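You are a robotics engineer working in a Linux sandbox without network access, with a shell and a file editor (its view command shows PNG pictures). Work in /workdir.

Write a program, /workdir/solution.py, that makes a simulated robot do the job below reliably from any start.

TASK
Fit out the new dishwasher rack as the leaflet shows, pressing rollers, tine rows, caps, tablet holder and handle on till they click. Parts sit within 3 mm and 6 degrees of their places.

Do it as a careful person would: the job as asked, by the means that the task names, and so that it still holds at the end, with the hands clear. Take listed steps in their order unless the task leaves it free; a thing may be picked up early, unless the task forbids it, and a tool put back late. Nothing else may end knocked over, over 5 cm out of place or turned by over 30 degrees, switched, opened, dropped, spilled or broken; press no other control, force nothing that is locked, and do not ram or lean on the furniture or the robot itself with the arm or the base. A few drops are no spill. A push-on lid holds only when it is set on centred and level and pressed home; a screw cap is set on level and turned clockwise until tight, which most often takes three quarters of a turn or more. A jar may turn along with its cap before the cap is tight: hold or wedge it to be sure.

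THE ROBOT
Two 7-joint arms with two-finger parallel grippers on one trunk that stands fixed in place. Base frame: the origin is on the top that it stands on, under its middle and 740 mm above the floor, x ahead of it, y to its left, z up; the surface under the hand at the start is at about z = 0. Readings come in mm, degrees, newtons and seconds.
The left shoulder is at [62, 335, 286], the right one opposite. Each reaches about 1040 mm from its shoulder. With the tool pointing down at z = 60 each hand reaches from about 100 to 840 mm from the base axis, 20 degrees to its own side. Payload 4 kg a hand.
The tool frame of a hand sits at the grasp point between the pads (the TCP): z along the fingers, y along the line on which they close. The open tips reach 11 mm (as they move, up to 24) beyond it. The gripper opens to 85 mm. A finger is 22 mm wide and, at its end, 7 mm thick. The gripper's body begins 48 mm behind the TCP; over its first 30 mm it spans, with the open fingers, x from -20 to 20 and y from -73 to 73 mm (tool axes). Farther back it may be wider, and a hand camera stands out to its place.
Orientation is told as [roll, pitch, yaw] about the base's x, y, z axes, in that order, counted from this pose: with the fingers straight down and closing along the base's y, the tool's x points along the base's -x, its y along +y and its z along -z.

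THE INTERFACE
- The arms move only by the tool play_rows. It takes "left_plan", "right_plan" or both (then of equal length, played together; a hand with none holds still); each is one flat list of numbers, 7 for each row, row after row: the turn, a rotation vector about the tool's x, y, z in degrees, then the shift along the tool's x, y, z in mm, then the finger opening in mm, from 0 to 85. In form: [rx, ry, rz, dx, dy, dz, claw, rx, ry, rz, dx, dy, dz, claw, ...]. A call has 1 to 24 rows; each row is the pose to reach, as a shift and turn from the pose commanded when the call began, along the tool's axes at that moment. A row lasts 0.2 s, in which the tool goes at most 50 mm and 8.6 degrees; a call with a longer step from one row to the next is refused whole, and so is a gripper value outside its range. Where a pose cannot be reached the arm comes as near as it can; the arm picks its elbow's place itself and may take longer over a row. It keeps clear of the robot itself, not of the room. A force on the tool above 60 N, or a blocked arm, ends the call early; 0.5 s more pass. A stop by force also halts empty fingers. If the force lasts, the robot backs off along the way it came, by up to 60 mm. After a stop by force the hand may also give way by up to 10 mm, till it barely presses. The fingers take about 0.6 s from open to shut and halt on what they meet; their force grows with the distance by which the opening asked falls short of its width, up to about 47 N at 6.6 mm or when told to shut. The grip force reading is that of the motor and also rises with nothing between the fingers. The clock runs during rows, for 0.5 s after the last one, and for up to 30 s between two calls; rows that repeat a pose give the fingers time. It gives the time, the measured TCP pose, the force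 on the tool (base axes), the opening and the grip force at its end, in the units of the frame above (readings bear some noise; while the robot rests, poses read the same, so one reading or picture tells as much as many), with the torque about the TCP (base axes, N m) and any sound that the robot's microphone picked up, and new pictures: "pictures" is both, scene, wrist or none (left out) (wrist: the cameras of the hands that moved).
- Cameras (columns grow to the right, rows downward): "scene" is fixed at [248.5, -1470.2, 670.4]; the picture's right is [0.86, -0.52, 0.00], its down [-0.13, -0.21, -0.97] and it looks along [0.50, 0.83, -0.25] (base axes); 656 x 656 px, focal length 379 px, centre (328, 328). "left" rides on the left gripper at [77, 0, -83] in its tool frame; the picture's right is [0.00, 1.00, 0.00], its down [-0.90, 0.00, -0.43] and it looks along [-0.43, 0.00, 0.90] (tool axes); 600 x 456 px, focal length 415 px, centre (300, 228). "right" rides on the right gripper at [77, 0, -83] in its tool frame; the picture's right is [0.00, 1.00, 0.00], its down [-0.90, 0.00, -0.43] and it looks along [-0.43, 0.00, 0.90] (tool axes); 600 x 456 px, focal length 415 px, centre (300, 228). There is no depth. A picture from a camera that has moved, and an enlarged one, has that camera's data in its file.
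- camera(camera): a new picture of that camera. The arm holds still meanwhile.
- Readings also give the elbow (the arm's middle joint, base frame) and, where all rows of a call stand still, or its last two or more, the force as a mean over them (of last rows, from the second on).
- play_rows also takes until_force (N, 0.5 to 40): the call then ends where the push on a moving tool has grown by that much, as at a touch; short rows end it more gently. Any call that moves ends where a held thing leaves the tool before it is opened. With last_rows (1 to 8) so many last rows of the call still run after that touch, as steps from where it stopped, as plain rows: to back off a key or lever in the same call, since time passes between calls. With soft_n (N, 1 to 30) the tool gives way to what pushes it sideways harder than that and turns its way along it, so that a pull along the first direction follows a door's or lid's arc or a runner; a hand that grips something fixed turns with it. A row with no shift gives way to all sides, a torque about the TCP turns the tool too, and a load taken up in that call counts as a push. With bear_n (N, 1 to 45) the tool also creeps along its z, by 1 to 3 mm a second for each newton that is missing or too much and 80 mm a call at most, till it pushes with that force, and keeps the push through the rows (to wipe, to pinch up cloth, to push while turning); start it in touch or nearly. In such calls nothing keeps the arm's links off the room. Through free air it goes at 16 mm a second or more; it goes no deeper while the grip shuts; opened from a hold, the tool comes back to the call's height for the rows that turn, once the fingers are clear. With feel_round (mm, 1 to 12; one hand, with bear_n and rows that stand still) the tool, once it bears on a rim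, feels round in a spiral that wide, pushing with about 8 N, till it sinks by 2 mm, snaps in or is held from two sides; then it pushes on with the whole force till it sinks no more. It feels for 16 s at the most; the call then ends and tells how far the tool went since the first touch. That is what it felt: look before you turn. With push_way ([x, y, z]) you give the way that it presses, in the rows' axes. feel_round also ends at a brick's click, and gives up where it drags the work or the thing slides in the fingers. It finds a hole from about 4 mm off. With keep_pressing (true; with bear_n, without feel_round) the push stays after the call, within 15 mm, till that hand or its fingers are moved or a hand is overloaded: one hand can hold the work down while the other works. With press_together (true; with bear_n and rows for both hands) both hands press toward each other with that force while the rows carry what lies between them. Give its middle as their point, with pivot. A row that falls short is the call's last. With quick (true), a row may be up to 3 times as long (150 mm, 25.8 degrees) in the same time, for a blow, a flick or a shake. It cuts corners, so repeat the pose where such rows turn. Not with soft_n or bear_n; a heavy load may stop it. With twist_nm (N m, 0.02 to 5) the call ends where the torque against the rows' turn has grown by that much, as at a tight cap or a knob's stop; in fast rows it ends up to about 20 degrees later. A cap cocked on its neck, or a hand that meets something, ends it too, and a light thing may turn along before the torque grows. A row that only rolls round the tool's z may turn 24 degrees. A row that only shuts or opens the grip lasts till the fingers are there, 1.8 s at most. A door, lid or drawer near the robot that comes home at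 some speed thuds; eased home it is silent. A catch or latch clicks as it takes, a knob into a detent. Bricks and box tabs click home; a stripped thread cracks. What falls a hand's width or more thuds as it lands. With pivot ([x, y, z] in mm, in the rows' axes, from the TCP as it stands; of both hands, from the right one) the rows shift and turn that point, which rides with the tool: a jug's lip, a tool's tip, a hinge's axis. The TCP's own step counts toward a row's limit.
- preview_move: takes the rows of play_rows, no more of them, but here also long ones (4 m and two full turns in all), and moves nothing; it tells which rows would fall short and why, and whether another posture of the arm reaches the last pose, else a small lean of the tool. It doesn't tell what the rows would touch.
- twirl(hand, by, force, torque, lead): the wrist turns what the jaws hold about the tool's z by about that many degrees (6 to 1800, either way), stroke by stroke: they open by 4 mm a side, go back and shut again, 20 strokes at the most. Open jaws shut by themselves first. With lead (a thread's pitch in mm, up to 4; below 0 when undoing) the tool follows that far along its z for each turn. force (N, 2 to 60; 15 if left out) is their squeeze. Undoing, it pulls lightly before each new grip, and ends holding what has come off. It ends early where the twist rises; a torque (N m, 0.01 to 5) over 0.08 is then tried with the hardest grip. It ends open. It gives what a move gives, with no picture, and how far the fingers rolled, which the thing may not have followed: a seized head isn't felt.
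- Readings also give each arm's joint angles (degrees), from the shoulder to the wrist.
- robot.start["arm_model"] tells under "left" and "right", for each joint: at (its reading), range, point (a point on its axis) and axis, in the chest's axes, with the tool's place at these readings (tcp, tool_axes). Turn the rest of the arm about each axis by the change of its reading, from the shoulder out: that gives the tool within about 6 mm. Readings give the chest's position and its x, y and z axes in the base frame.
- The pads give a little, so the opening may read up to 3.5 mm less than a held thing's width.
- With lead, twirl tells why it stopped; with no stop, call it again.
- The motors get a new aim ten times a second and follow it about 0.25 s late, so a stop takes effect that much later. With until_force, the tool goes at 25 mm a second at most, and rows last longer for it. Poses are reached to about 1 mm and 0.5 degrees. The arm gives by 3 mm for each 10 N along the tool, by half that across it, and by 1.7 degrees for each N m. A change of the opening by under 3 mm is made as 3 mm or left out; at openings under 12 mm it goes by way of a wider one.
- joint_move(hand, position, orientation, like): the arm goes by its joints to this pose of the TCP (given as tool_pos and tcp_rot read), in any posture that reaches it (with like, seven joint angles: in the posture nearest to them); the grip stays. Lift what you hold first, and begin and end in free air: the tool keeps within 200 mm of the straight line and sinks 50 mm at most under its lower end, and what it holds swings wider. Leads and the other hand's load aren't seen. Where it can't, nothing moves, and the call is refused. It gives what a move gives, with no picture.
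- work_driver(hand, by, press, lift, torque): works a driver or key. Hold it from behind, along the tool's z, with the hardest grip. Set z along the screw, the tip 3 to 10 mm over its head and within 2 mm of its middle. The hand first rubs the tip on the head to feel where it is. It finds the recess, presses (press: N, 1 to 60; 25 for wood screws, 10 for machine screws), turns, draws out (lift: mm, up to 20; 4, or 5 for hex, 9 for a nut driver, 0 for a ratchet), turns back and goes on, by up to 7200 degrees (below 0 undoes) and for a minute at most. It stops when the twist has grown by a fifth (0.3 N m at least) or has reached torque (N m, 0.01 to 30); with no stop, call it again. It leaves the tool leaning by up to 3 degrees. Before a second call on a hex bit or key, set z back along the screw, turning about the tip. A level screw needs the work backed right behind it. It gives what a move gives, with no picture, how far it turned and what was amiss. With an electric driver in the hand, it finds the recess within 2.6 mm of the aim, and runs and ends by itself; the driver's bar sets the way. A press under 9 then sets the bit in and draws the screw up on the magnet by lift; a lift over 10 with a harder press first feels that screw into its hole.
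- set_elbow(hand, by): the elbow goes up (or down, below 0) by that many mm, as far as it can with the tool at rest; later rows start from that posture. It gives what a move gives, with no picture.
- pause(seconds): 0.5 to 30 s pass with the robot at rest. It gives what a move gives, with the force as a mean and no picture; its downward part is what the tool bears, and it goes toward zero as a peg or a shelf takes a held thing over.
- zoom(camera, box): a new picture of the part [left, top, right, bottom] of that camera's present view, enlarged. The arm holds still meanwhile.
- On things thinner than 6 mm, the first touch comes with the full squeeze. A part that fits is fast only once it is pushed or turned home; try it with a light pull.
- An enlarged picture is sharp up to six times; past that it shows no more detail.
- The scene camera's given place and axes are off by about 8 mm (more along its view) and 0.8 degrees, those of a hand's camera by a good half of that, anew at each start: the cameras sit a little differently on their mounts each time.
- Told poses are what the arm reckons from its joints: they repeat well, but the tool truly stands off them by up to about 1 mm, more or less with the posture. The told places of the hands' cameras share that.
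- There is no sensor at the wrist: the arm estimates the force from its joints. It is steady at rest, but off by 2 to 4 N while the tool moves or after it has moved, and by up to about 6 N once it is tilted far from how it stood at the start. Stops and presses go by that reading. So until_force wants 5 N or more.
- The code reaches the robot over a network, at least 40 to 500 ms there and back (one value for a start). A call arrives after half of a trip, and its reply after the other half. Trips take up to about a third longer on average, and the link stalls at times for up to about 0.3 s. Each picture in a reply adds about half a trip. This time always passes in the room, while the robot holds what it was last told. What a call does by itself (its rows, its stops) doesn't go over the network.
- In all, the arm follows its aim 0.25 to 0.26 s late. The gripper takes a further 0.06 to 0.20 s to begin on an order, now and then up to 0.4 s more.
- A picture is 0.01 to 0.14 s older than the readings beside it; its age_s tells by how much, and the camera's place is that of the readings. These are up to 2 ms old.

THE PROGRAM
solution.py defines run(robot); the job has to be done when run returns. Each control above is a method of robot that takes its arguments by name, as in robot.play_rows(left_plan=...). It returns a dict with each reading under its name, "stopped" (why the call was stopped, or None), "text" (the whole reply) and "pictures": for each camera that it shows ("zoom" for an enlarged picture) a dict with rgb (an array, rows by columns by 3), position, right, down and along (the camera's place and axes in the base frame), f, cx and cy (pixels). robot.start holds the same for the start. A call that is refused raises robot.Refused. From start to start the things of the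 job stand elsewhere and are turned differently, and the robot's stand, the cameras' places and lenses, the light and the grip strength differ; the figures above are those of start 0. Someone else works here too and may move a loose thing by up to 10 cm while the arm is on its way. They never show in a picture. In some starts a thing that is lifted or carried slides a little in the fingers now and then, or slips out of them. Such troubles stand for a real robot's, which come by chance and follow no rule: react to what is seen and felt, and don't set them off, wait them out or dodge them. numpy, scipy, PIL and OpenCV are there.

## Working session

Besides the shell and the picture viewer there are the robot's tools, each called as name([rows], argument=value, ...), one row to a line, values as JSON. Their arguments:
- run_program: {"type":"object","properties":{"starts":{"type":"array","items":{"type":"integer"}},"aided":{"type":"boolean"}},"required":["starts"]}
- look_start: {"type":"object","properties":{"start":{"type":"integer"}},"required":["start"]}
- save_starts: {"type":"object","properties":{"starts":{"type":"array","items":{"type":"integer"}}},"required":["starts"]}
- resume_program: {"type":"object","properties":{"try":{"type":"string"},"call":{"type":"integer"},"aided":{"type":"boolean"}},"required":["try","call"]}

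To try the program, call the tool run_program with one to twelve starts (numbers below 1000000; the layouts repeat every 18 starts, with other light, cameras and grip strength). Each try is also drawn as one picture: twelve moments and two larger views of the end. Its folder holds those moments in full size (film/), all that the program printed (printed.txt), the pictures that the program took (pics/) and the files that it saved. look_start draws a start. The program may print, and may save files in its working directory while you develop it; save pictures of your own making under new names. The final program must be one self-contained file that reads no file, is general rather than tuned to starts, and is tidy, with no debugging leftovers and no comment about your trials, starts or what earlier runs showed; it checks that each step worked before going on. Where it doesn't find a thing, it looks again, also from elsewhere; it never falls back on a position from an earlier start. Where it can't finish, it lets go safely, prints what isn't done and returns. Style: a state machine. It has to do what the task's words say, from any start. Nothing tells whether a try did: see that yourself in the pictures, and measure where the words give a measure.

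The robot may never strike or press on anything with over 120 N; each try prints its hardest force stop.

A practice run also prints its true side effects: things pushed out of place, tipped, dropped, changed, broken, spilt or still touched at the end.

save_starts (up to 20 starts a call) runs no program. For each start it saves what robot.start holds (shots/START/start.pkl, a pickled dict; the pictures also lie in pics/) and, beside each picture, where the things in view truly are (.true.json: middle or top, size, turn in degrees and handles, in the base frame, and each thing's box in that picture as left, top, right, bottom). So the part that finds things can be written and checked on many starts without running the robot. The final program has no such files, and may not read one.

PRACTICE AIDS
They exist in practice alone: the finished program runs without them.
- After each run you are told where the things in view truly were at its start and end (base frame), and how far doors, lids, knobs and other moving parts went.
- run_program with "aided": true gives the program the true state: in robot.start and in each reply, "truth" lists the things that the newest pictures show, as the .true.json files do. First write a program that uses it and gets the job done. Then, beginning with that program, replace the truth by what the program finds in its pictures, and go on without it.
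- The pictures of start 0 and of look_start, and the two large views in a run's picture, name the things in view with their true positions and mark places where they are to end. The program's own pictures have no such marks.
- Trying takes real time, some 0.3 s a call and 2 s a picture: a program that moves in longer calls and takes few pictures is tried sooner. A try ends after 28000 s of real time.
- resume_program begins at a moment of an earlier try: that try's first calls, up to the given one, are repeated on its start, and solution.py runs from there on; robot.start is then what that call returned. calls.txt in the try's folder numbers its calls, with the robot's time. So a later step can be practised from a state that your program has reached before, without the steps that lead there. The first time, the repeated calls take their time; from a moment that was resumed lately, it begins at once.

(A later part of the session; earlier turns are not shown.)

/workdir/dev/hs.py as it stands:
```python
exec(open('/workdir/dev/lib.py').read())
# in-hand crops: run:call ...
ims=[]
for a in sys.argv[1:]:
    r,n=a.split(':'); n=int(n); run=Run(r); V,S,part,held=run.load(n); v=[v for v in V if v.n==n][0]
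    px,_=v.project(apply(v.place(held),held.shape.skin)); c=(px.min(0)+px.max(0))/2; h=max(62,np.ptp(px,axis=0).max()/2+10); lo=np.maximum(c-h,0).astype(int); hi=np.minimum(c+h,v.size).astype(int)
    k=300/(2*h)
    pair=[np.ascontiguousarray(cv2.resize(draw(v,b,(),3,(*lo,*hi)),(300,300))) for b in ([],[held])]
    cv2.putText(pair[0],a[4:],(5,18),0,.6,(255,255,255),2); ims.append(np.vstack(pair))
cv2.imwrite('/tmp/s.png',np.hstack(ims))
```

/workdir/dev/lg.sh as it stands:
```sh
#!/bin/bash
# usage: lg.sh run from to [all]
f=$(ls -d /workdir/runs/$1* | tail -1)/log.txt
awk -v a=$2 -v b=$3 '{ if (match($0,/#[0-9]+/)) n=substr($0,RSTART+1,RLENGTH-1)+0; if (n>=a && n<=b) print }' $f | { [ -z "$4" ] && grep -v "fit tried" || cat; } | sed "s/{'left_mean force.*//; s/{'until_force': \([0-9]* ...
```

```bash
cd /workdir; dev/lg.sh 024_start3 560 720 all | cut -c1-170
```

```text
 #560 play n=2 p[390.5 393.5 54.3] F[-0.2 -2.6 12.7] w56.4/46 
 #561 play n=2 p[390.6 393.5 54.2] F[-1.4 -2.7 20.6] w56.4/47 
 #562 play n=2 p[390.5 393.4 53.4] F[-1.8 -2.9 23.4] w56.4/47 {'heard': 'snap'}
 #563 play n=2 p[390.4 393.4 53.5] F[0.6 0.2 5.4] w56.4/46 
 off goal p [ 0.2 -0.2 0.5 0.5 0.2 0.1] snap
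== release #563 t=971 cpu=53
 #564 play n=1 p[390.4 393.4 53.4] F[ 0.7 -1.2 -0.2] w64.8/0 
 #565 play n=5 p[389.8 392.9 76.1] F[-0.1 -0.1 -0.3] w64.8/0 
 #566 play n=3 p[390.3 393.2 113.3] F[-0.1 0.1 0.6] w64.8/0 
 #567 play n=1 p[390.3 393.2 113.1] F[-0.1 0. 0.6] w85.2/0 
== verify #567 t=976 cpu=53
>>> fitted a tine row
 truth tine row [-0.8 -0.5 -0.4] 0 mine 0 [10.0, 62.0]
== choose #567 t=976 cpu=53
== inspect #567 t=976 cpu=53
 #568 play n=11 p[347.8 340.2 126.8] F[-0.2 1. 0. ] w85.2/0 
 #569 play n=11 p[315.9 299.3 130.6] F[ 0.8 -0.1 1.7] w85.2/0 
 #570 play n=10 p[287.1 261.5 131.6] F[0. 0.2 0.2] w85.2/0 
 #571 play u7 n=10 p[287.3 262.1 89.8] F[0.1 0.3 1. ] w85.2/0 
 #572 camera
 #573 play n=12 p[290.5 270.5 118.3] F[1. 0.6 1.1] w85.2/0 
 #574 play n=11 p[298.2 276.5 121.7] F[0.1 0.3 0.5] w85.2/0 
 #575 play n=11 p[309.3 286.8 119.3] F[ 1. -0.6 0.5] w85.2/0 
 #576 set_ {'hand': 'left', 'by': 300.0} n=0 p[309.2 287.1 118.8] F[ 1.1 -0.5 0. ] w85.2/0 {'left hand out of reach, approached as far as the arm can': 'row 1'}
 #577 play u7 n=6 p[309.5 287. 95.6] F[1.1 1.1 0.7] w85.2/0 
 #578 camera
 fit tried prong cap sup 0.85 n80 d[-0.6 -0.3 -1.3 -1.3 1.3 0.5] at[298.6 294.6 6. ] z[-0.7 -0.7 -0.1] hol [-38.7 4.9]
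 fit tried prong cap sup 0.78 n83 d[ 3. 4. -5.4 11.7 -5.7 0.2] at[298.9 295.2 3.9] z[-0.1 -0.2 1. ] hol [-6. -3.]
 fit tried prong cap sup 0.76 n86 d[ 1.5 0.2 -2.7 8.8 -3.4 -0. ] at[298.9 294.8 7. ] z[ 0.1 0.2 -1. ] hol [6.7 3.1]
 fit tried prong cap sup 0.75 n79 d[ 0.1 2.6 -6.6 6.7 -0.7 -0.1] at[299.6 296. 2.8] z[-0. -0.1 1. ] hol [-5.5 -3.1]
 fit tried prong cap sup 0.78 n85 d[-1.3 -1.2 -2.8 9.9 -4.5 0.1] at[299. 294.9 6.9] z[ 0.1 0.2 -1. ] hol [6.7 3.1]
 fit tried prong cap sup 0.78 n90 d[-0.3 -0.5 2.6 4.2 -5.1 -0.9] at[299.5 295.4 6.8] z[ 0.2 0.3 -0.9] hol [6.6 2.9]
 fit follow rack sup 0.71 n404 d[ 0.9 0.5 0.3 0.1 -0.1 -0.3] at[462.3 385.6 44.3] 
 fit level prong cap sup 0.78 n83 d[-0.1 0.1 0. -0.1 1.1 0.3] at[299. 295.2 3.9] 
 truth roller clip [ -7. -30.8 -15.1] 0 mine 12 [3.0, 36.0]
== prepare #578 t=1000 cpu=53
 plan S7.0 h0 6d/4>14d/0 g18,22 part-in-tool [-5. 0. 24.] pick [305. 298.6 27. ] place [310.1 380.3 107.9]
== grasp #578 t=1000 cpu=54
 #579 play n=4 p[306. 296.7 117.9] F[ 0.5 -0.8 0.1] w85.2/0 
 #580 play u7 n=8 p[306.6 297.8 86.9] F[-0.5 0.8 0.8] w85.2/0 
 #581 camera
 fit grasp prong cap sup 0.86 n31 d[ 0.1 -0.3 -0. -1.1 -1. -0.7] at[298.9 295.1 3.9] 
 #582 play n=1 p[306.8 297.7 87. ] F[-0.5 0.8 0.8] w18.4/0 
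 #583 play u7 n=9 p[305.4 298.1 51.9] F[-0.1 -1.1 0.3] w18.4/0 
 #584 play u7 n=8 p[305. 297.9 26.8] F[ 0.4 -0.1 -0.4] w18.4/0 
 #585 play n=2 p[304.5 298.3 26.8] F[ 0.4 -0.3 0.6] w18.4/0 
 #586 play n=2 p[304.7 298.9 26.8] F[ 0.2 -0.6 0.7] w18.4/0 
 #587 play n=1 p[304.8 298.9 26.8] F[ 0.2 -0.6 0.7] w13.9/38 
 #588 play u15 n=4 p[304.7 299.4 42.5] F[ 0.8 1. -0.5] w13.9/37 
== carry #588 t=1017 cpu=55
 #589 play n=8 p[310.5 380.2 145.5] F[ 1.4 -0.6 1. ] w13.9/38 
 #590 camera
 fit held prong cap sup 0.09 n13 d[ 0.1 -0.4 -0.1 -0. -2.3 0. ] at[-4.6 -0.4 23.3] 
 fit held prong cap sup 0.84 n25 d[ -6.1 0.8 2.3 0.8 -10.6 -0.3] at[-9.5 0.9 25.5] 
>>> prong cap: it slid in the fingers
== replan #590 t=1019 cpu=55
== carry #590 t=1019 cpu=55
 #591 play n=12 p[310.5 369.7 147.3] F[ 0.5 -0.7 -0.3] w13.9/37 
 #592 camera
 fit held prong cap sup 0.89 n25 d[-0.1 0.1 -0.2 0.5 1.1 -0.2] at[-9.7 1.2 25.4] 
 fit held prong cap sup 0.88 n22 d[ 1. 0.1 -3.2 0.2 -13.6 -0.1] at[-6.2 1.1 22.4] 
 fit follow rack sup 0.89 n417 d[-0.1 0.1 -0.1 0.2 0. 0.2] at[462.4 385.6 43.9] 
== align #592 t=1023 cpu=55
 #593 play u7 n=5 p[312.9 370.2 129.7] F[ 1. -0.3 0.1] w13.9/37 
 #594 camera
 fit held prong cap sup 0.89 n25 d[-0.2 0.1 0.1 0.3 0.1 -0.1] at[-9.7 1.1 25.6] 
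 fit held prong cap sup 0.84 n16 d[-2.4 0.2 3. -3.9 -5.1 -0.3] at[-11.1 0.5 28.5] 
 fit follow rack sup 0.87 n381 d[-0.2 -0. -0.2 0.2 0. -0.1] at[462.2 385.6 43.8] 
== insert #594 t=1025 cpu=55
 #595 play n=2 p[311. 369.6 125.2] F[ 0.7 -0.1 -0.3] w13.9/38 
 #596 play n=2 p[311. 369.6 125.3] F[ 0.4 -0.7 0.2] w13.9/37 
 #597 play n=2 p[311.1 369.6 125.2] F[ 0.4 -0.6 0.2] w13.9/37 
 #598 play u7 n=13 p[311.9 370.1 114.5] F[-0.2 -1. 1.8] w13.9/37 TOUCH row 10
 off goal i [ 0.4 0.3 3.5 0.3 -0.2 0.4] 
== press #598 t=1031 cpu=55
 #599 play n=2 p[312.2 370.2 114.4] F[-1. -1. 9.8] w13.9/38 
 #600 play n=2 p[312.4 370.1 114.3] F[-0.1 -0.5 14.4] w13.9/38 
 #601 play n=2 p[314.2 370.4 111.7] F[ 1.8 0.3 14.6] w13.9/37 
 #602 play n=2 p[315.5 371.4 109.5] F[ 3.3 2.2 13.9] w13.7/37 
 #603 play n=2 p[317. 371.6 107.4] F[ 4.9 2.1 15.4] w13.7/36 
 #604 play n=2 p[314.5 370.8 107.5] F[1.5 0.6 4.5] w13.7/36 
 #605 camera
 fit held prong cap sup 0.79 n25 d[-1. 0.2 0.2 -0. -0.7 0. ] at[-10.3 1.1 25.7] 
 fit held prong cap sup 0.84 n26 d[-3.3 0.2 2.6 -0.1 -1.9 0. ] at[-12.5 1.1 28.2] 
 fit follow rack sup 0.83 n350 d[-2.8 -0.8 -0.3 0.1 0. 0.1] at[459.4 384.9 43.7] 
 off goal p [ 5.5 2.1 -3.7 0.6 0.6 0. ] 
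== release #605 t=1037 cpu=55
 #606 play n=1 p[312. 370.7 105.5] F[-0.4 0.1 1.9] w23.6/0 
 #607 play n=5 p[312.3 370.8 130.6] F[0.9 0. 0.1] w23.6/0 
 #608 play n=3 p[312.2 370.7 165.4] F[0. 0.2 0.1] w23.6/0 
 #609 play n=1 p[312.5 370.6 165.5] F[0.1 0.2 0. ] w85.2/0 
== tamp #609 t=1043 cpu=55
 #610 play n=1 p[312.5 370.6 165.5] F[0.1 0.2 0. ] w0.0/26 
 #611 play n=2 p[300.8 373.9 138.9] F[-0.1 0.2 0.5] w0.0/27 
 #612 play u7 n=4 p[301.6 373.5 128.8] F[-0.7 0.7 0. ] w0.0/26 
 #613 play u7 n=10 p[300.7 373.4 115.6] F[ 0.4 0.1 -0.7] w0.0/26 
 #614 play n=1 p[300.8 373.4 115.7] F[ 0.4 0. -0.7] w0.0/25 
 #615 play n=5 p[302.2 375. 140.6] F[ 0.8 -0.2 0.2] w0.0/26 
 #616 play n=3 p[301.8 375.3 175.9] F[0.4 0.4 0. ] w0.0/26 
 #617 play n=1 p[301.8 374.7 175.6] F[0.4 0.9 0. ] w84.8/0 
== verify #617 t=1055 cpu=55
 #618 play n=11 p[287.9 358.9 170.8] F[1.9 1. 0.2] w84.8/0 
 #619 play n=11 p[291.5 344.1 170.6] F[0.4 0.5 1.1] w85.2/0 
 #620 camera
 #621 play n=11 p[261.4 363.7 157.7] F[ 1.4 -0.4 0. ] w84.8/0 
 #622 play n=11 p[252.8 369. 152.2] F[0.8 1. 1.2] w85.2/0 
 #623 play n=11 p[267.3 378.7 155.7] F[0. 0.4 0. ] w84.8/0 
 #624 play n=11 p[294.9 417.2 165.6] F[0.2 0.7 1.9] w85.2/0 
 #625 camera
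 fit follow rack sup 0.81 n953 d[ 0.2 0.2 0.1 0.1 -0.2 -0.1] at[459.5 385.1 44.1] 
 fit is_home prong cap sup 0.09 n80 d[ 0.9 -0.3 -0. 0.5 0.4 0. ] at[298.7 373.7 86.1] 
>>> prong cap: it is not home
 truth roller clip [-4.3 48.7 67.1] 0 mine 1 [3.0, 36.0]
== inspect #625 t=1073 cpu=56
 #626 play n=13 p[247.7 369. 156.5] F[0.4 1.1 0.2] w85.2/0 
 #627 play n=13 p[244.4 366.7 157.4] F[ 0. 1.2 -0.6] w85.2/0 
 #628 play n=13 p[292.7 344.2 170. ] F[0.6 0.6 0.5] w85.2/0 
 #629 camera
 #630 play n=11 p[262.5 364.9 156.6] F[1.9 1. 0.6] w85.2/0 
 #631 play n=11 p[254. 369.6 152.9] F[ 1.3 0.1 -1. ] w85.2/0 
 #632 play n=11 p[270.1 380.9 155.7] F[0.2 1.7 0.4] w84.8/0 
 #633 play n=10 p[296.8 416.3 165. ] F[-0.6 -0.1 1.4] w85.2/0 
 #634 camera
 fit tried prong cap sup 0.19 n66 d[ 3.2 0.2 -3.6 1. -0.2 0. ] at[301.9 373.7 82.6] z[ 0. -0. 1.] hol [-10.5 -2.2]
 fit tried prong cap sup 0.16 n76 d[ 1.7 2.6 -0.7 -2.1 0.4 0.1] at[303.5 375.9 81.9] z[-0. -0. -1.] hol [9.3 3.4]
>>> prong cap: it is not where it was seen
 truth roller clip [-4.3 48.7 67.1] 0 mine 1 [3.0, 36.0]
== look_round #634 t=1095 cpu=56
 #635 play n=7 p[310.6 422. 249. ] F[0.9 0.4 0.2] w84.8/0 
 #636 camera
 #637 play n=13 p[251.4 360.8 249.2] F[1.2 0.3 0.4] w85.2/0 
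 #638 camera
 fit follow rack sup 0.92 n1615 d[-0.4 0.9 0.5 0.1 0.1 0.2] at[459.3 386. 44.4] 
== choose #638 t=1101 cpu=57
== inspect #638 t=1101 cpu=57
 #639 play n=10 p[284.6 327.9 202. ] F[0.5 0.8 0.8] w85.2/0 
 #640 play n=10 p[301.8 280.2 148.4] F[-0.9 -0.4 0.9] w85.2/0 
 #641 play n=10 p[297.7 227.3 119.8] F[1.5 0.8 0.7] w85.2/0 
 #642 play u7 n=7 p[296.8 227.9 93.1] F[0.7 0.6 0. ] w84.8/0 
 #643 camera
 #644 play n=11 p[274.9 219.1 116.6] F[0.1 0.8 0.1] w85.2/0 
 #645 play n=11 p[265. 210.9 114.3] F[0.3 0.4 1.3] w84.8/0 
 #646 play n=10 p[263.8 198.8 114.3] F[0.6 1. 2.1] w84.8/0 
 #647 play n=10 p[267.6 177. 116.9] F[1. 0.3 0.2] w84.8/0 
 #648 play u7 n=6 p[268.2 177.7 94.6] F[0.6 0.1 2.1] w84.8/0 
 #649 camera
 fit tried prong cap sup 0.96 n81 d[ 0.3 -0.1 0.2 0.3 -0.1 -0.3] at[279. 203.2 9.7] z[0.4 0.9 0. ] hol [-2.2 25.9]
 fit tried prong cap sup 0.93 n84 d[ -1.6 -4.5 -4.4 -14.9 5.4 0. ] at[279.2 203.8 8.7] z[0.1 0.3 1. ] hol [-2.5 -7.1]
 fit tried prong cap sup 0.91 n83 d[-1. -2.9 -4.3 -7.1 2.9 -0.1] at[278.4 201.9 9.2] z[-0.1 -0.1 -1. ] hol [2. 6.8]
 fit tried prong cap sup 0.94 n81 d[ 1.7 3.7 -4.2 5.9 -2.8 -0. ] at[278.5 202. 9.2] z[-0. -0.1 1. ] hol [-1.7 -6.5]
 fit tried prong cap sup 0.92 n85 d[ 1.5 3.6 -4.5 -2.6 0.7 0.1] at[278.7 202.4 9. ] z[-0. -0. -1.] hol [1.9 6.8]
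 fit tried prong cap sup 0.96 n81 d[-0.6 -1.5 0.3 1.6 -0.6 -0. ] at[278.4 201.7 9.7] z[-0.4 -0.9 -0. ] hol [ 19.6 -23.3]
 fit level prong cap sup 0.96 n81 d[-0. 0. 0. -0. 0. -0.] at[279. 203.2 9.7] 
 fit level prong cap sup 0.96 n81 d[ 0. 0. -1. -0. 0. 0.1] at[278.9 203.2 10. ] 
 truth prong cap [-0.1 0.2 -1. ] 90 mine 90 [3.0, 20.0]
== prepare #649 t=1125 cpu=58
 plan r1:12.6 h0 7d/0>7d/0 g22,22 part-in-tool [ 0. 0. 21.] pick [277.8 200.2 30.8] place [311.2 0.4 31.4]
== grasp #649 t=1125 cpu=64
 #650 play n=3 p[277.7 200.7 114.7] F[0.8 0.6 1.1] w84.8/0 
 #651 play u7 n=6 p[277.7 199.6 90.7] F[1.1 1.3 0.7] w85.2/0 
 #652 camera
 fit grasp prong cap sup 0.93 n40 d[-0.1 -0.4 -0. 0.3 -0.1 -0. ] at[278.9 202.8 10. ] 
 #653 play n=1 p[277.9 199.6 90.8] F[1.1 1.4 0.7] w22.1/0 
 #654 play u7 n=9 p[277.4 200. 55.7] F[ 0.5 0.6 -0.1] w22.1/0 
 #655 play u7 n=8 p[277.8 200. 31. ] F[0.9 0.9 1.2] w22.1/0 
 #656 play n=2 p[278. 199.9 31.2] F[0.9 0.9 1.1] w22.1/0 
 #657 play n=2 p[277.5 199.1 30.7] F[1.3 1.2 0.9] w22.1/0 
 #658 play n=1 p[277.5 199.2 30.6] F[1.3 1.2 1. ] w13.7/39 
 #659 play u15 n=4 p[277.6 198.7 46.2] F[-0.3 0.7 1.7] w13.7/40 
== carry #659 t=1146 cpu=64
 #660 play n=12 p[298.1 153.3 129.6] F[-0.3 0.1 1.1] w13.7/40 
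 #661 play n=11 p[308.4 81.3 132.6] F[ 0.5 1.1 -1. ] w13.7/40 
 #662 play n=10 p[311.5 0.2 130.4] F[1.2 1.1 1.4] w13.7/40 
 #663 play u7 n=14 p[311. 0.7 67.5] F[0. 0.5 0.5] w13.7/39 
 #664 camera
 fit held prong cap sup 0.80 n12 d[-0.3 0.7 -0.3 -0. 0.6 -1.1] at[-0.8 0.9 20.9] 
 fit held prong cap sup 0.87 n20 d[ -0.3 0.8 1.9 0.1 -10.2 -1.8] at[-0.9 1.1 21.3] 
== set_down #664 t=1158 cpu=64
 #665 play u7 n=8 p[310.9 1.2 36.6] F[-0.1 -0.2 0.6] w13.7/40 
 #666 play u7 n=5 p[310.6 1. 31.5] F[-0.1 0.3 0.7] w13.7/40 
 #667 play n=1 p[310.6 1. 31.6] F[-0.1 0.4 0.7] w22.1/0 
 #668 play n=5 p[310.7 1. 57.1] F[-0.4 1. 0.8] w22.1/0 
 #669 play n=3 p[310.5 1.5 91.7] F[-0.2 1.6 -0.5] w22.1/0 
 #670 play n=1 p[310.5 1.5 91.4] F[-0.2 1.6 -0.5] w85.2/0 
== inspect #670 t=1168 cpu=64
 #671 play n=12 p[270.8 18.1 122.3] F[-0.1 0.4 1.1] w85.2/0 
 #672 play n=12 p[266.5 -23.2 136.1] F[-0.1 0.1 1.3] w85.2/0 
 #673 play u7 n=11 p[267.6 -23.2 87. ] F[0.4 1.4 2. ] w85.2/0 
 #674 camera
 #675 play n=11 p[274.7 29.9 126.9] F[-0.2 0.1 1.1] w85.2/0 
 #676 play n=9 p[282.3 36.8 120.5] F[-0.3 0. 0.4] w85.2/0 
 #677 play n=9 p[329.8 18.6 120. ] F[ 1. -1.2 -0.3] w85.2/0 
 #678 play u7 n=6 p[329.6 18.6 94.9] F[-0.7 -0.2 1.5] w85.2/0 
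 #679 camera
 fit tried prong cap sup 0.96 n81 d[ 0.7 2.1 -0.6 0.9 -0.5 -1.5] at[310. -0.5 10.2] z[-0.5 -0.9 -0. ] hol [-1.6 29.3]
 fit tried prong cap sup 0.90 n82 d[ 2.5 3.9 -4. 13.4 -7.4 0. ] at[309.6 -1. 9.2] z[-0.1 -0.2 1. ] hol [-5.7 -3.2]
 fit tried prong cap sup 0.86 n87 d[ 3. 4.2 -4. -9.6 7.2 -0. ] at[310.2 -0.1 9.7] z[-0.1 -0.2 -1. ] hol [6.4 4. ]
 fit tried prong cap sup 0.87 n82 d[ -2.5 -3.4 -3.7 -12.8 9.6 -0.3] at[311.1 1.4 9.4] z[0.2 0.2 1. ] hol [-6.8 -4.2]
 fit tried prong cap sup 0.86 n87 d[-0.6 -1.1 -4. -9.8 7.3 -0.1] at[310.1 -0.1 9.7] z[-0.1 -0.2 -1. ] hol [6.4 4. ]
 fit tried prong cap sup 0.96 n81 d[ 0.9 1.5 0. -0.5 0.3 0.2] at[310.9 1.1 10.1] z[0.5 0.9 0. ] hol [ 15.1 -33.7]
 fit level prong cap sup 0.96 n81 d[ 0. -0. 0. 0. -0. -0.] at[310. -0.5 10.2] 
 fit level prong cap sup 0.96 n80 d[-0.1 -0.1 -0.5 0. -0. -0. ] at[309.9 -0.6 10.4] 
 truth prong cap [-0.1 0.4 -0.6] 90 mine 90 [3.0, 20.0]
== prepare #679 t=1187 cpu=64
 plan S5.6 h0 60u/0>30d/0 g22,22 part-in-tool [-8. 0. 18.] pick [304.1 -10. 26.3] place [305.8 360.7 98.1]
== grasp #679 t=1187 cpu=65
 #680 play n=9 p[279. 35.8 133.3] F[ 0.1 -0.5 1. ] w85.2/0 
 #681 play n=8 p[304.2 -9.8 122.7] F[0.8 1. 2.6] w85.2/0 
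 #682 set_ {'hand': 'left', 'by': 300.0} n=0 p[304.1 -10. 122.8] F[ 0.6 -0.4 3.1] w85.2/0 {'left hand out of reach, approached as far as the arm can': 'row 1'}
 #683 play u7 n=9 p[304.5 -9.6 86. ] F[ 1.7 -0.4 2.7] w85.2/0 
 #684 camera
 fit grasp prong cap sup 0.93 n43 d[ 0.6 0. 0. 0. -0. 0.6] at[310.5 -0.6 10.4] 
 #685 play n=1 p[304.3 -9.6 85.9] F[ 1.2 -0.3 2.7] w22.8/0 
 #686 play u7 n=8 p[304.7 -10.1 51.5] F[ 0.8 -0.2 1.9] w22.8/0 
 #687 play u7 n=8 p[304.9 -10.4 26.5] F[ 0.4 -0.5 2.7] w22.8/0 
 #688 play n=1 p[304.9 -10.5 26.7] F[ 0.4 -0.8 3.1] w13.7/35 
 #689 play u15 n=5 p[304.5 -11. 41.5] F[ 0.9 -0.8 2.8] w13.7/34 
== carry #689 t=1206 cpu=65
 #690 set_ {'hand': 'left', 'by': 300.0} n=0 p[304.5 -10.9 41.3] F[ 0.9 -0.8 2.9] w13.7/34 {'left hand out of reach, approached as far as the arm can': 'row 1'}
 #691 set_ {'hand': 'left', 'by': 300.0} n=0 p[304.5 -11. 41.4] F[ 0.9 -0.8 2.8] w13.7/34 {'left hand out of reach, approached as far as the arm can': 'row 1'}
 #692 play n=14 p[376.4 181.6 130.4] F[ 1.1 -0.3 1.6] w13.7/34 
 #693 play n=12 p[305.5 360. 136.4] F[1.2 0.9 0.4] w13.7/34 
 #694 camera
 fit held prong cap sup 0.41 n13 d[-0.2 -0. 0.1 -0. -0.7 0. ] at[-8.3 -0. 17.6] 
 fit held prong cap sup 0.81 n24 d[-3.4 0.5 2.6 0.8 10.7 -2.8] at[-13.1 0.9 21.2] 
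>>> prong cap: it slid in the fingers
== replan #694 t=1214 cpu=65
== carry #694 t=1214 cpu=65
 #695 play n=6 p[318.7 363.1 134.5] F[0.8 0.4 1. ] w13.7/34 
 #696 camera
 fit held prong cap sup 0.86 n31 d[-0. 0.3 0. -0.3 0.2 1.2] at[-13.1 1.1 21.2] 
 fit held prong cap sup 0.86 n30 d[ 0.1 0.4 0. -0.4 1. 1.5] at[-13.1 1.1 21.3] 
 fit follow rack sup 0.86 n172 d[ 0.8 -1.6 -0.3 0.1 -0.1 -0.1] at[460. 384.5 43.7] 
== align #696 t=1217 cpu=65
 #697 play u7 n=6 p[319. 362.1 112.3] F[-0.3 0. 1.3] w13.7/35 
 #698 camera
 fit held prong cap sup 0.84 n31 d[-0.1 0.4 -0.1 -0.4 -0.6 1.4] at[-13.1 1.1 21. ] 
 fit held prong cap sup 0.85 n30 d[ 0.1 0.4 -0.3 -0.6 -0.2 1.9] at[-12.9 1.1 20.9] 
 fit follow rack sup 0.84 n172 d[-0. 0.1 -0.1 0. -0.2 0.1] at[459.9 384.6 43.9] 
== insert #698 t=1219 cpu=66
 #699 play n=2 p[319.3 361.9 106.9] F[ 0. -0.8 0.8] w13.7/35 
 #700 play n=2 p[319.2 362. 107.1] F[-0.1 -1.1 0.8] w13.7/34 
 #701 play n=2 p[319.2 361.8 108.3] F[ 0.4 -1.1 0.5] w13.7/34 
 #702 play u7 n=13 p[319.5 361.9 101.2] F[ 0.5 -1.4 2.2] w13.7/34 TOUCH row 8
 off goal i [ 0.5 -0.1 7.6 -0.1 -0. 0. ] 
== press #702 t=1224 cpu=66
 #703 play n=2 p[319.4 362. 101.2] F[ 1.6 -1.8 7. ] w13.7/35 
 #704 play n=2 p[319.3 361.9 101. ] F[ 1.9 -2.2 11.8] w13.7/34 
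 #705 play n=2 p[319.3 361.8 101. ] F[ 3.2 -2.9 17. ] w13.7/34 
 #706 play n=2 p[319.3 361.7 100.8] F[ 3.3 -3.1 22.2] w13.7/34 
 #707 play n=2 p[319.5 361.6 101. ] F[ 0.9 -1.2 6.8] w13.7/34 
 #708 play n=2 p[319.6 361.5 101. ] F[ 0.6 -1.1 4.1] w13.7/35 
 #709 camera
 fit held prong cap sup 0.68 n31 d[ 0.1 0.3 -0.1 -0.3 0.2 1.3] at[-13. 1.1 21.1] 
 fit held prong cap sup 0.67 n30 d[ 0.7 0.4 -0.8 -0.6 0.3 2. ] at[-12.4 1.1 20.4] 
 fit follow rack sup 0.81 n166 d[-0.1 -0.2 0.1 -0. -0.2 -0. ] at[459.8 384.4 44.1] 
 off goal p [ 0.6 -0.3 7.4 -0.1 -0.7 0.1] 
== retry #709 t=1231 cpu=66
 #710 play n=5 p[319.6 361.5 131.9] F[ 0.6 -0.1 0.1] w13.7/34 
>>> prong cap: it did not go on its seat
== replan #710 t=1233 cpu=66
== carry #710 t=1233 cpu=66
 #711 play n=10 p[298.9 349. 133.5] F[1.7 0.5 2.4] w13.7/35 
 #712 camera
 fit held prong cap sup 0.89 n31 d[-0.2 0.4 0.2 -0.3 -0.3 1.3] at[-13.3 1.1 21.4] 
 fit held prong cap sup 0.89 n30 d[-0.9 0.5 1.2 -0.5 0.8 1.6] at[-14.1 1.2 22.5] 
 fit follow rack sup 0.85 n453 d[-0.5 -0. -0.1 0.1 -0.1 -0.3] at[459.3 384.2 43.9] 
== align #712 t=1236 cpu=66
 #713 play u7 n=6 p[298.2 350. 112.5] F[0.3 0.5 3.2] w13.7/34 
 #714 camera
 fit held prong cap sup 0.88 n31 d[-0.2 0.4 0.2 -0.3 -0.3 1.2] at[-13.2 1.1 21.4] 
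 fit held prong cap sup 0.88 n30 d[-0.8 0.5 1.1 -0.5 0.8 1.6] at[-14. 1.2 22.4] 
 fit follow rack sup 0.87 n462 d[-0.1 -0.1 -0.2 0.1 -0.1 0. ] at[459.3 384.2 43.8] 
== insert #714 t=1238 cpu=66
 #715 play n=2 p[298.1 348.8 108. ] F[-0.2 -0.6 2.6] w13.7/34 
 #716 play n=2 p[298.9 348.9 107.5] F[-0.1 -0.6 2.7] w13.7/34 
 #717 play n=2 p[299. 348.7 107.3] F[-0.1 -0.9 2.8] w13.7/34 
 #718 play u7 n=13 p[298.8 348.6 100.9] F[ 1.2 -1.6 3. ] w13.7/34 TOUCH row 8
 off goal i [ 0.4 -0.7 7.3 0.2 0.2 -0.1] 
== press #718 t=1244 cpu=66
 #719 play {'bear_n': 12.0, 'feel_round': 4.0, 'push_way': [0.6520984038303923, -0.023813574983161223, 0.7577602426680723]} n=2 p[303. 348.3 69.3] F[ 1.2 -0.3 2.8] w13.7/
 #720 camera
 fit held prong cap sup 0.88 n31 d[-0.1 0.1 0.2 -0.1 0.4 0.3] at[-13.2 1. 21.5] 
 fit held prong cap sup 0.88 n30 d[-0.6 0.5 0.9 -0.5 1. 1.6] at[-13.8 1.2 22.2] 
 fit follow rack sup 0.77 n192 d[-0.6 0.8 -0.3 0.1 -0.1 -0.5] at[458.6 385. 43.7] 
 off goal p [ 5.8 -3.1 -24. 0.5 -0.8 1.9] 
== release #720 t=1251 cpu=66
```

```bash
cd /workdir; python3 dev/hs.py 024_start5:548 024_start13:560 024_start3:694 024_start3:590 024_start3:1213 024_start7:753; cat dev/util.py
```

```text
import pickle, glob, sys, json, time
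np.set_printoptions(precision=2,suppress=True,linewidth=170)
def draw(view,bodies,others=(),scale=1,crop=None):
    im=np.clip(view.rgb,0,255).astype(np.uint8)[...,::-1].copy()
    im=cv2.resize(im,None,fx=scale,fy=scale,interpolation=cv2.INTER_CUBIC)
    for b in bodies:
        o=Outline(view,b,[*bodies,*others,*view.foreground],1)
        for p,ou in zip(o.pixels,o.outer):
            cv2.circle(im,tuple(int(v) for v in np.round(((p+.5)*scale-.5)*16)),14,(0,255,0) if ou else (255,0,255),-1,cv2.LINE_AA,4)
    if crop is not None: im=im[crop[1]*scale:crop[3]*scale,crop[0]*scale:crop[2]*scale]
    return im
def around(view,b,scale=1,m=25,others=()):
    px,_=view.project(apply(view.place(b),b.shape.skin)); lo=np.maximum(px.min(0)-m,0).astype(int); hi=(px.max(0)+m).astype(int)
    return draw(view,[b],others,scale,(*lo,*hi))
def sheet(ims,width=1800):
    rows=[];row=[];w=0
    for i in ims:
        if i.size==0: continue
        if w+i.shape[1]>width and row: rows.append(row);row=[];w=0
        row.append(i);w+=i.shape[1]
    rows.append(row)
    W=max(sum(i.shape[1] for i in r) for r in rows); out=[]
    for r in rows:
        H=max(i.shape[0] for i in r); a=np.zeros((H,W,3),np.uint8);x=0
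        for i in r: a[:i.shape[0],x:x+i.shape[1]]=i;x+=i.shape[1]
        out.append(a)
    return np.vstack(out)
def rpy_pose(p,rpy): return pose(p,Rotation.from_euler('xyz',rpy,degrees=True).as_matrix()@np.diag([-1.,1,-1]))
```

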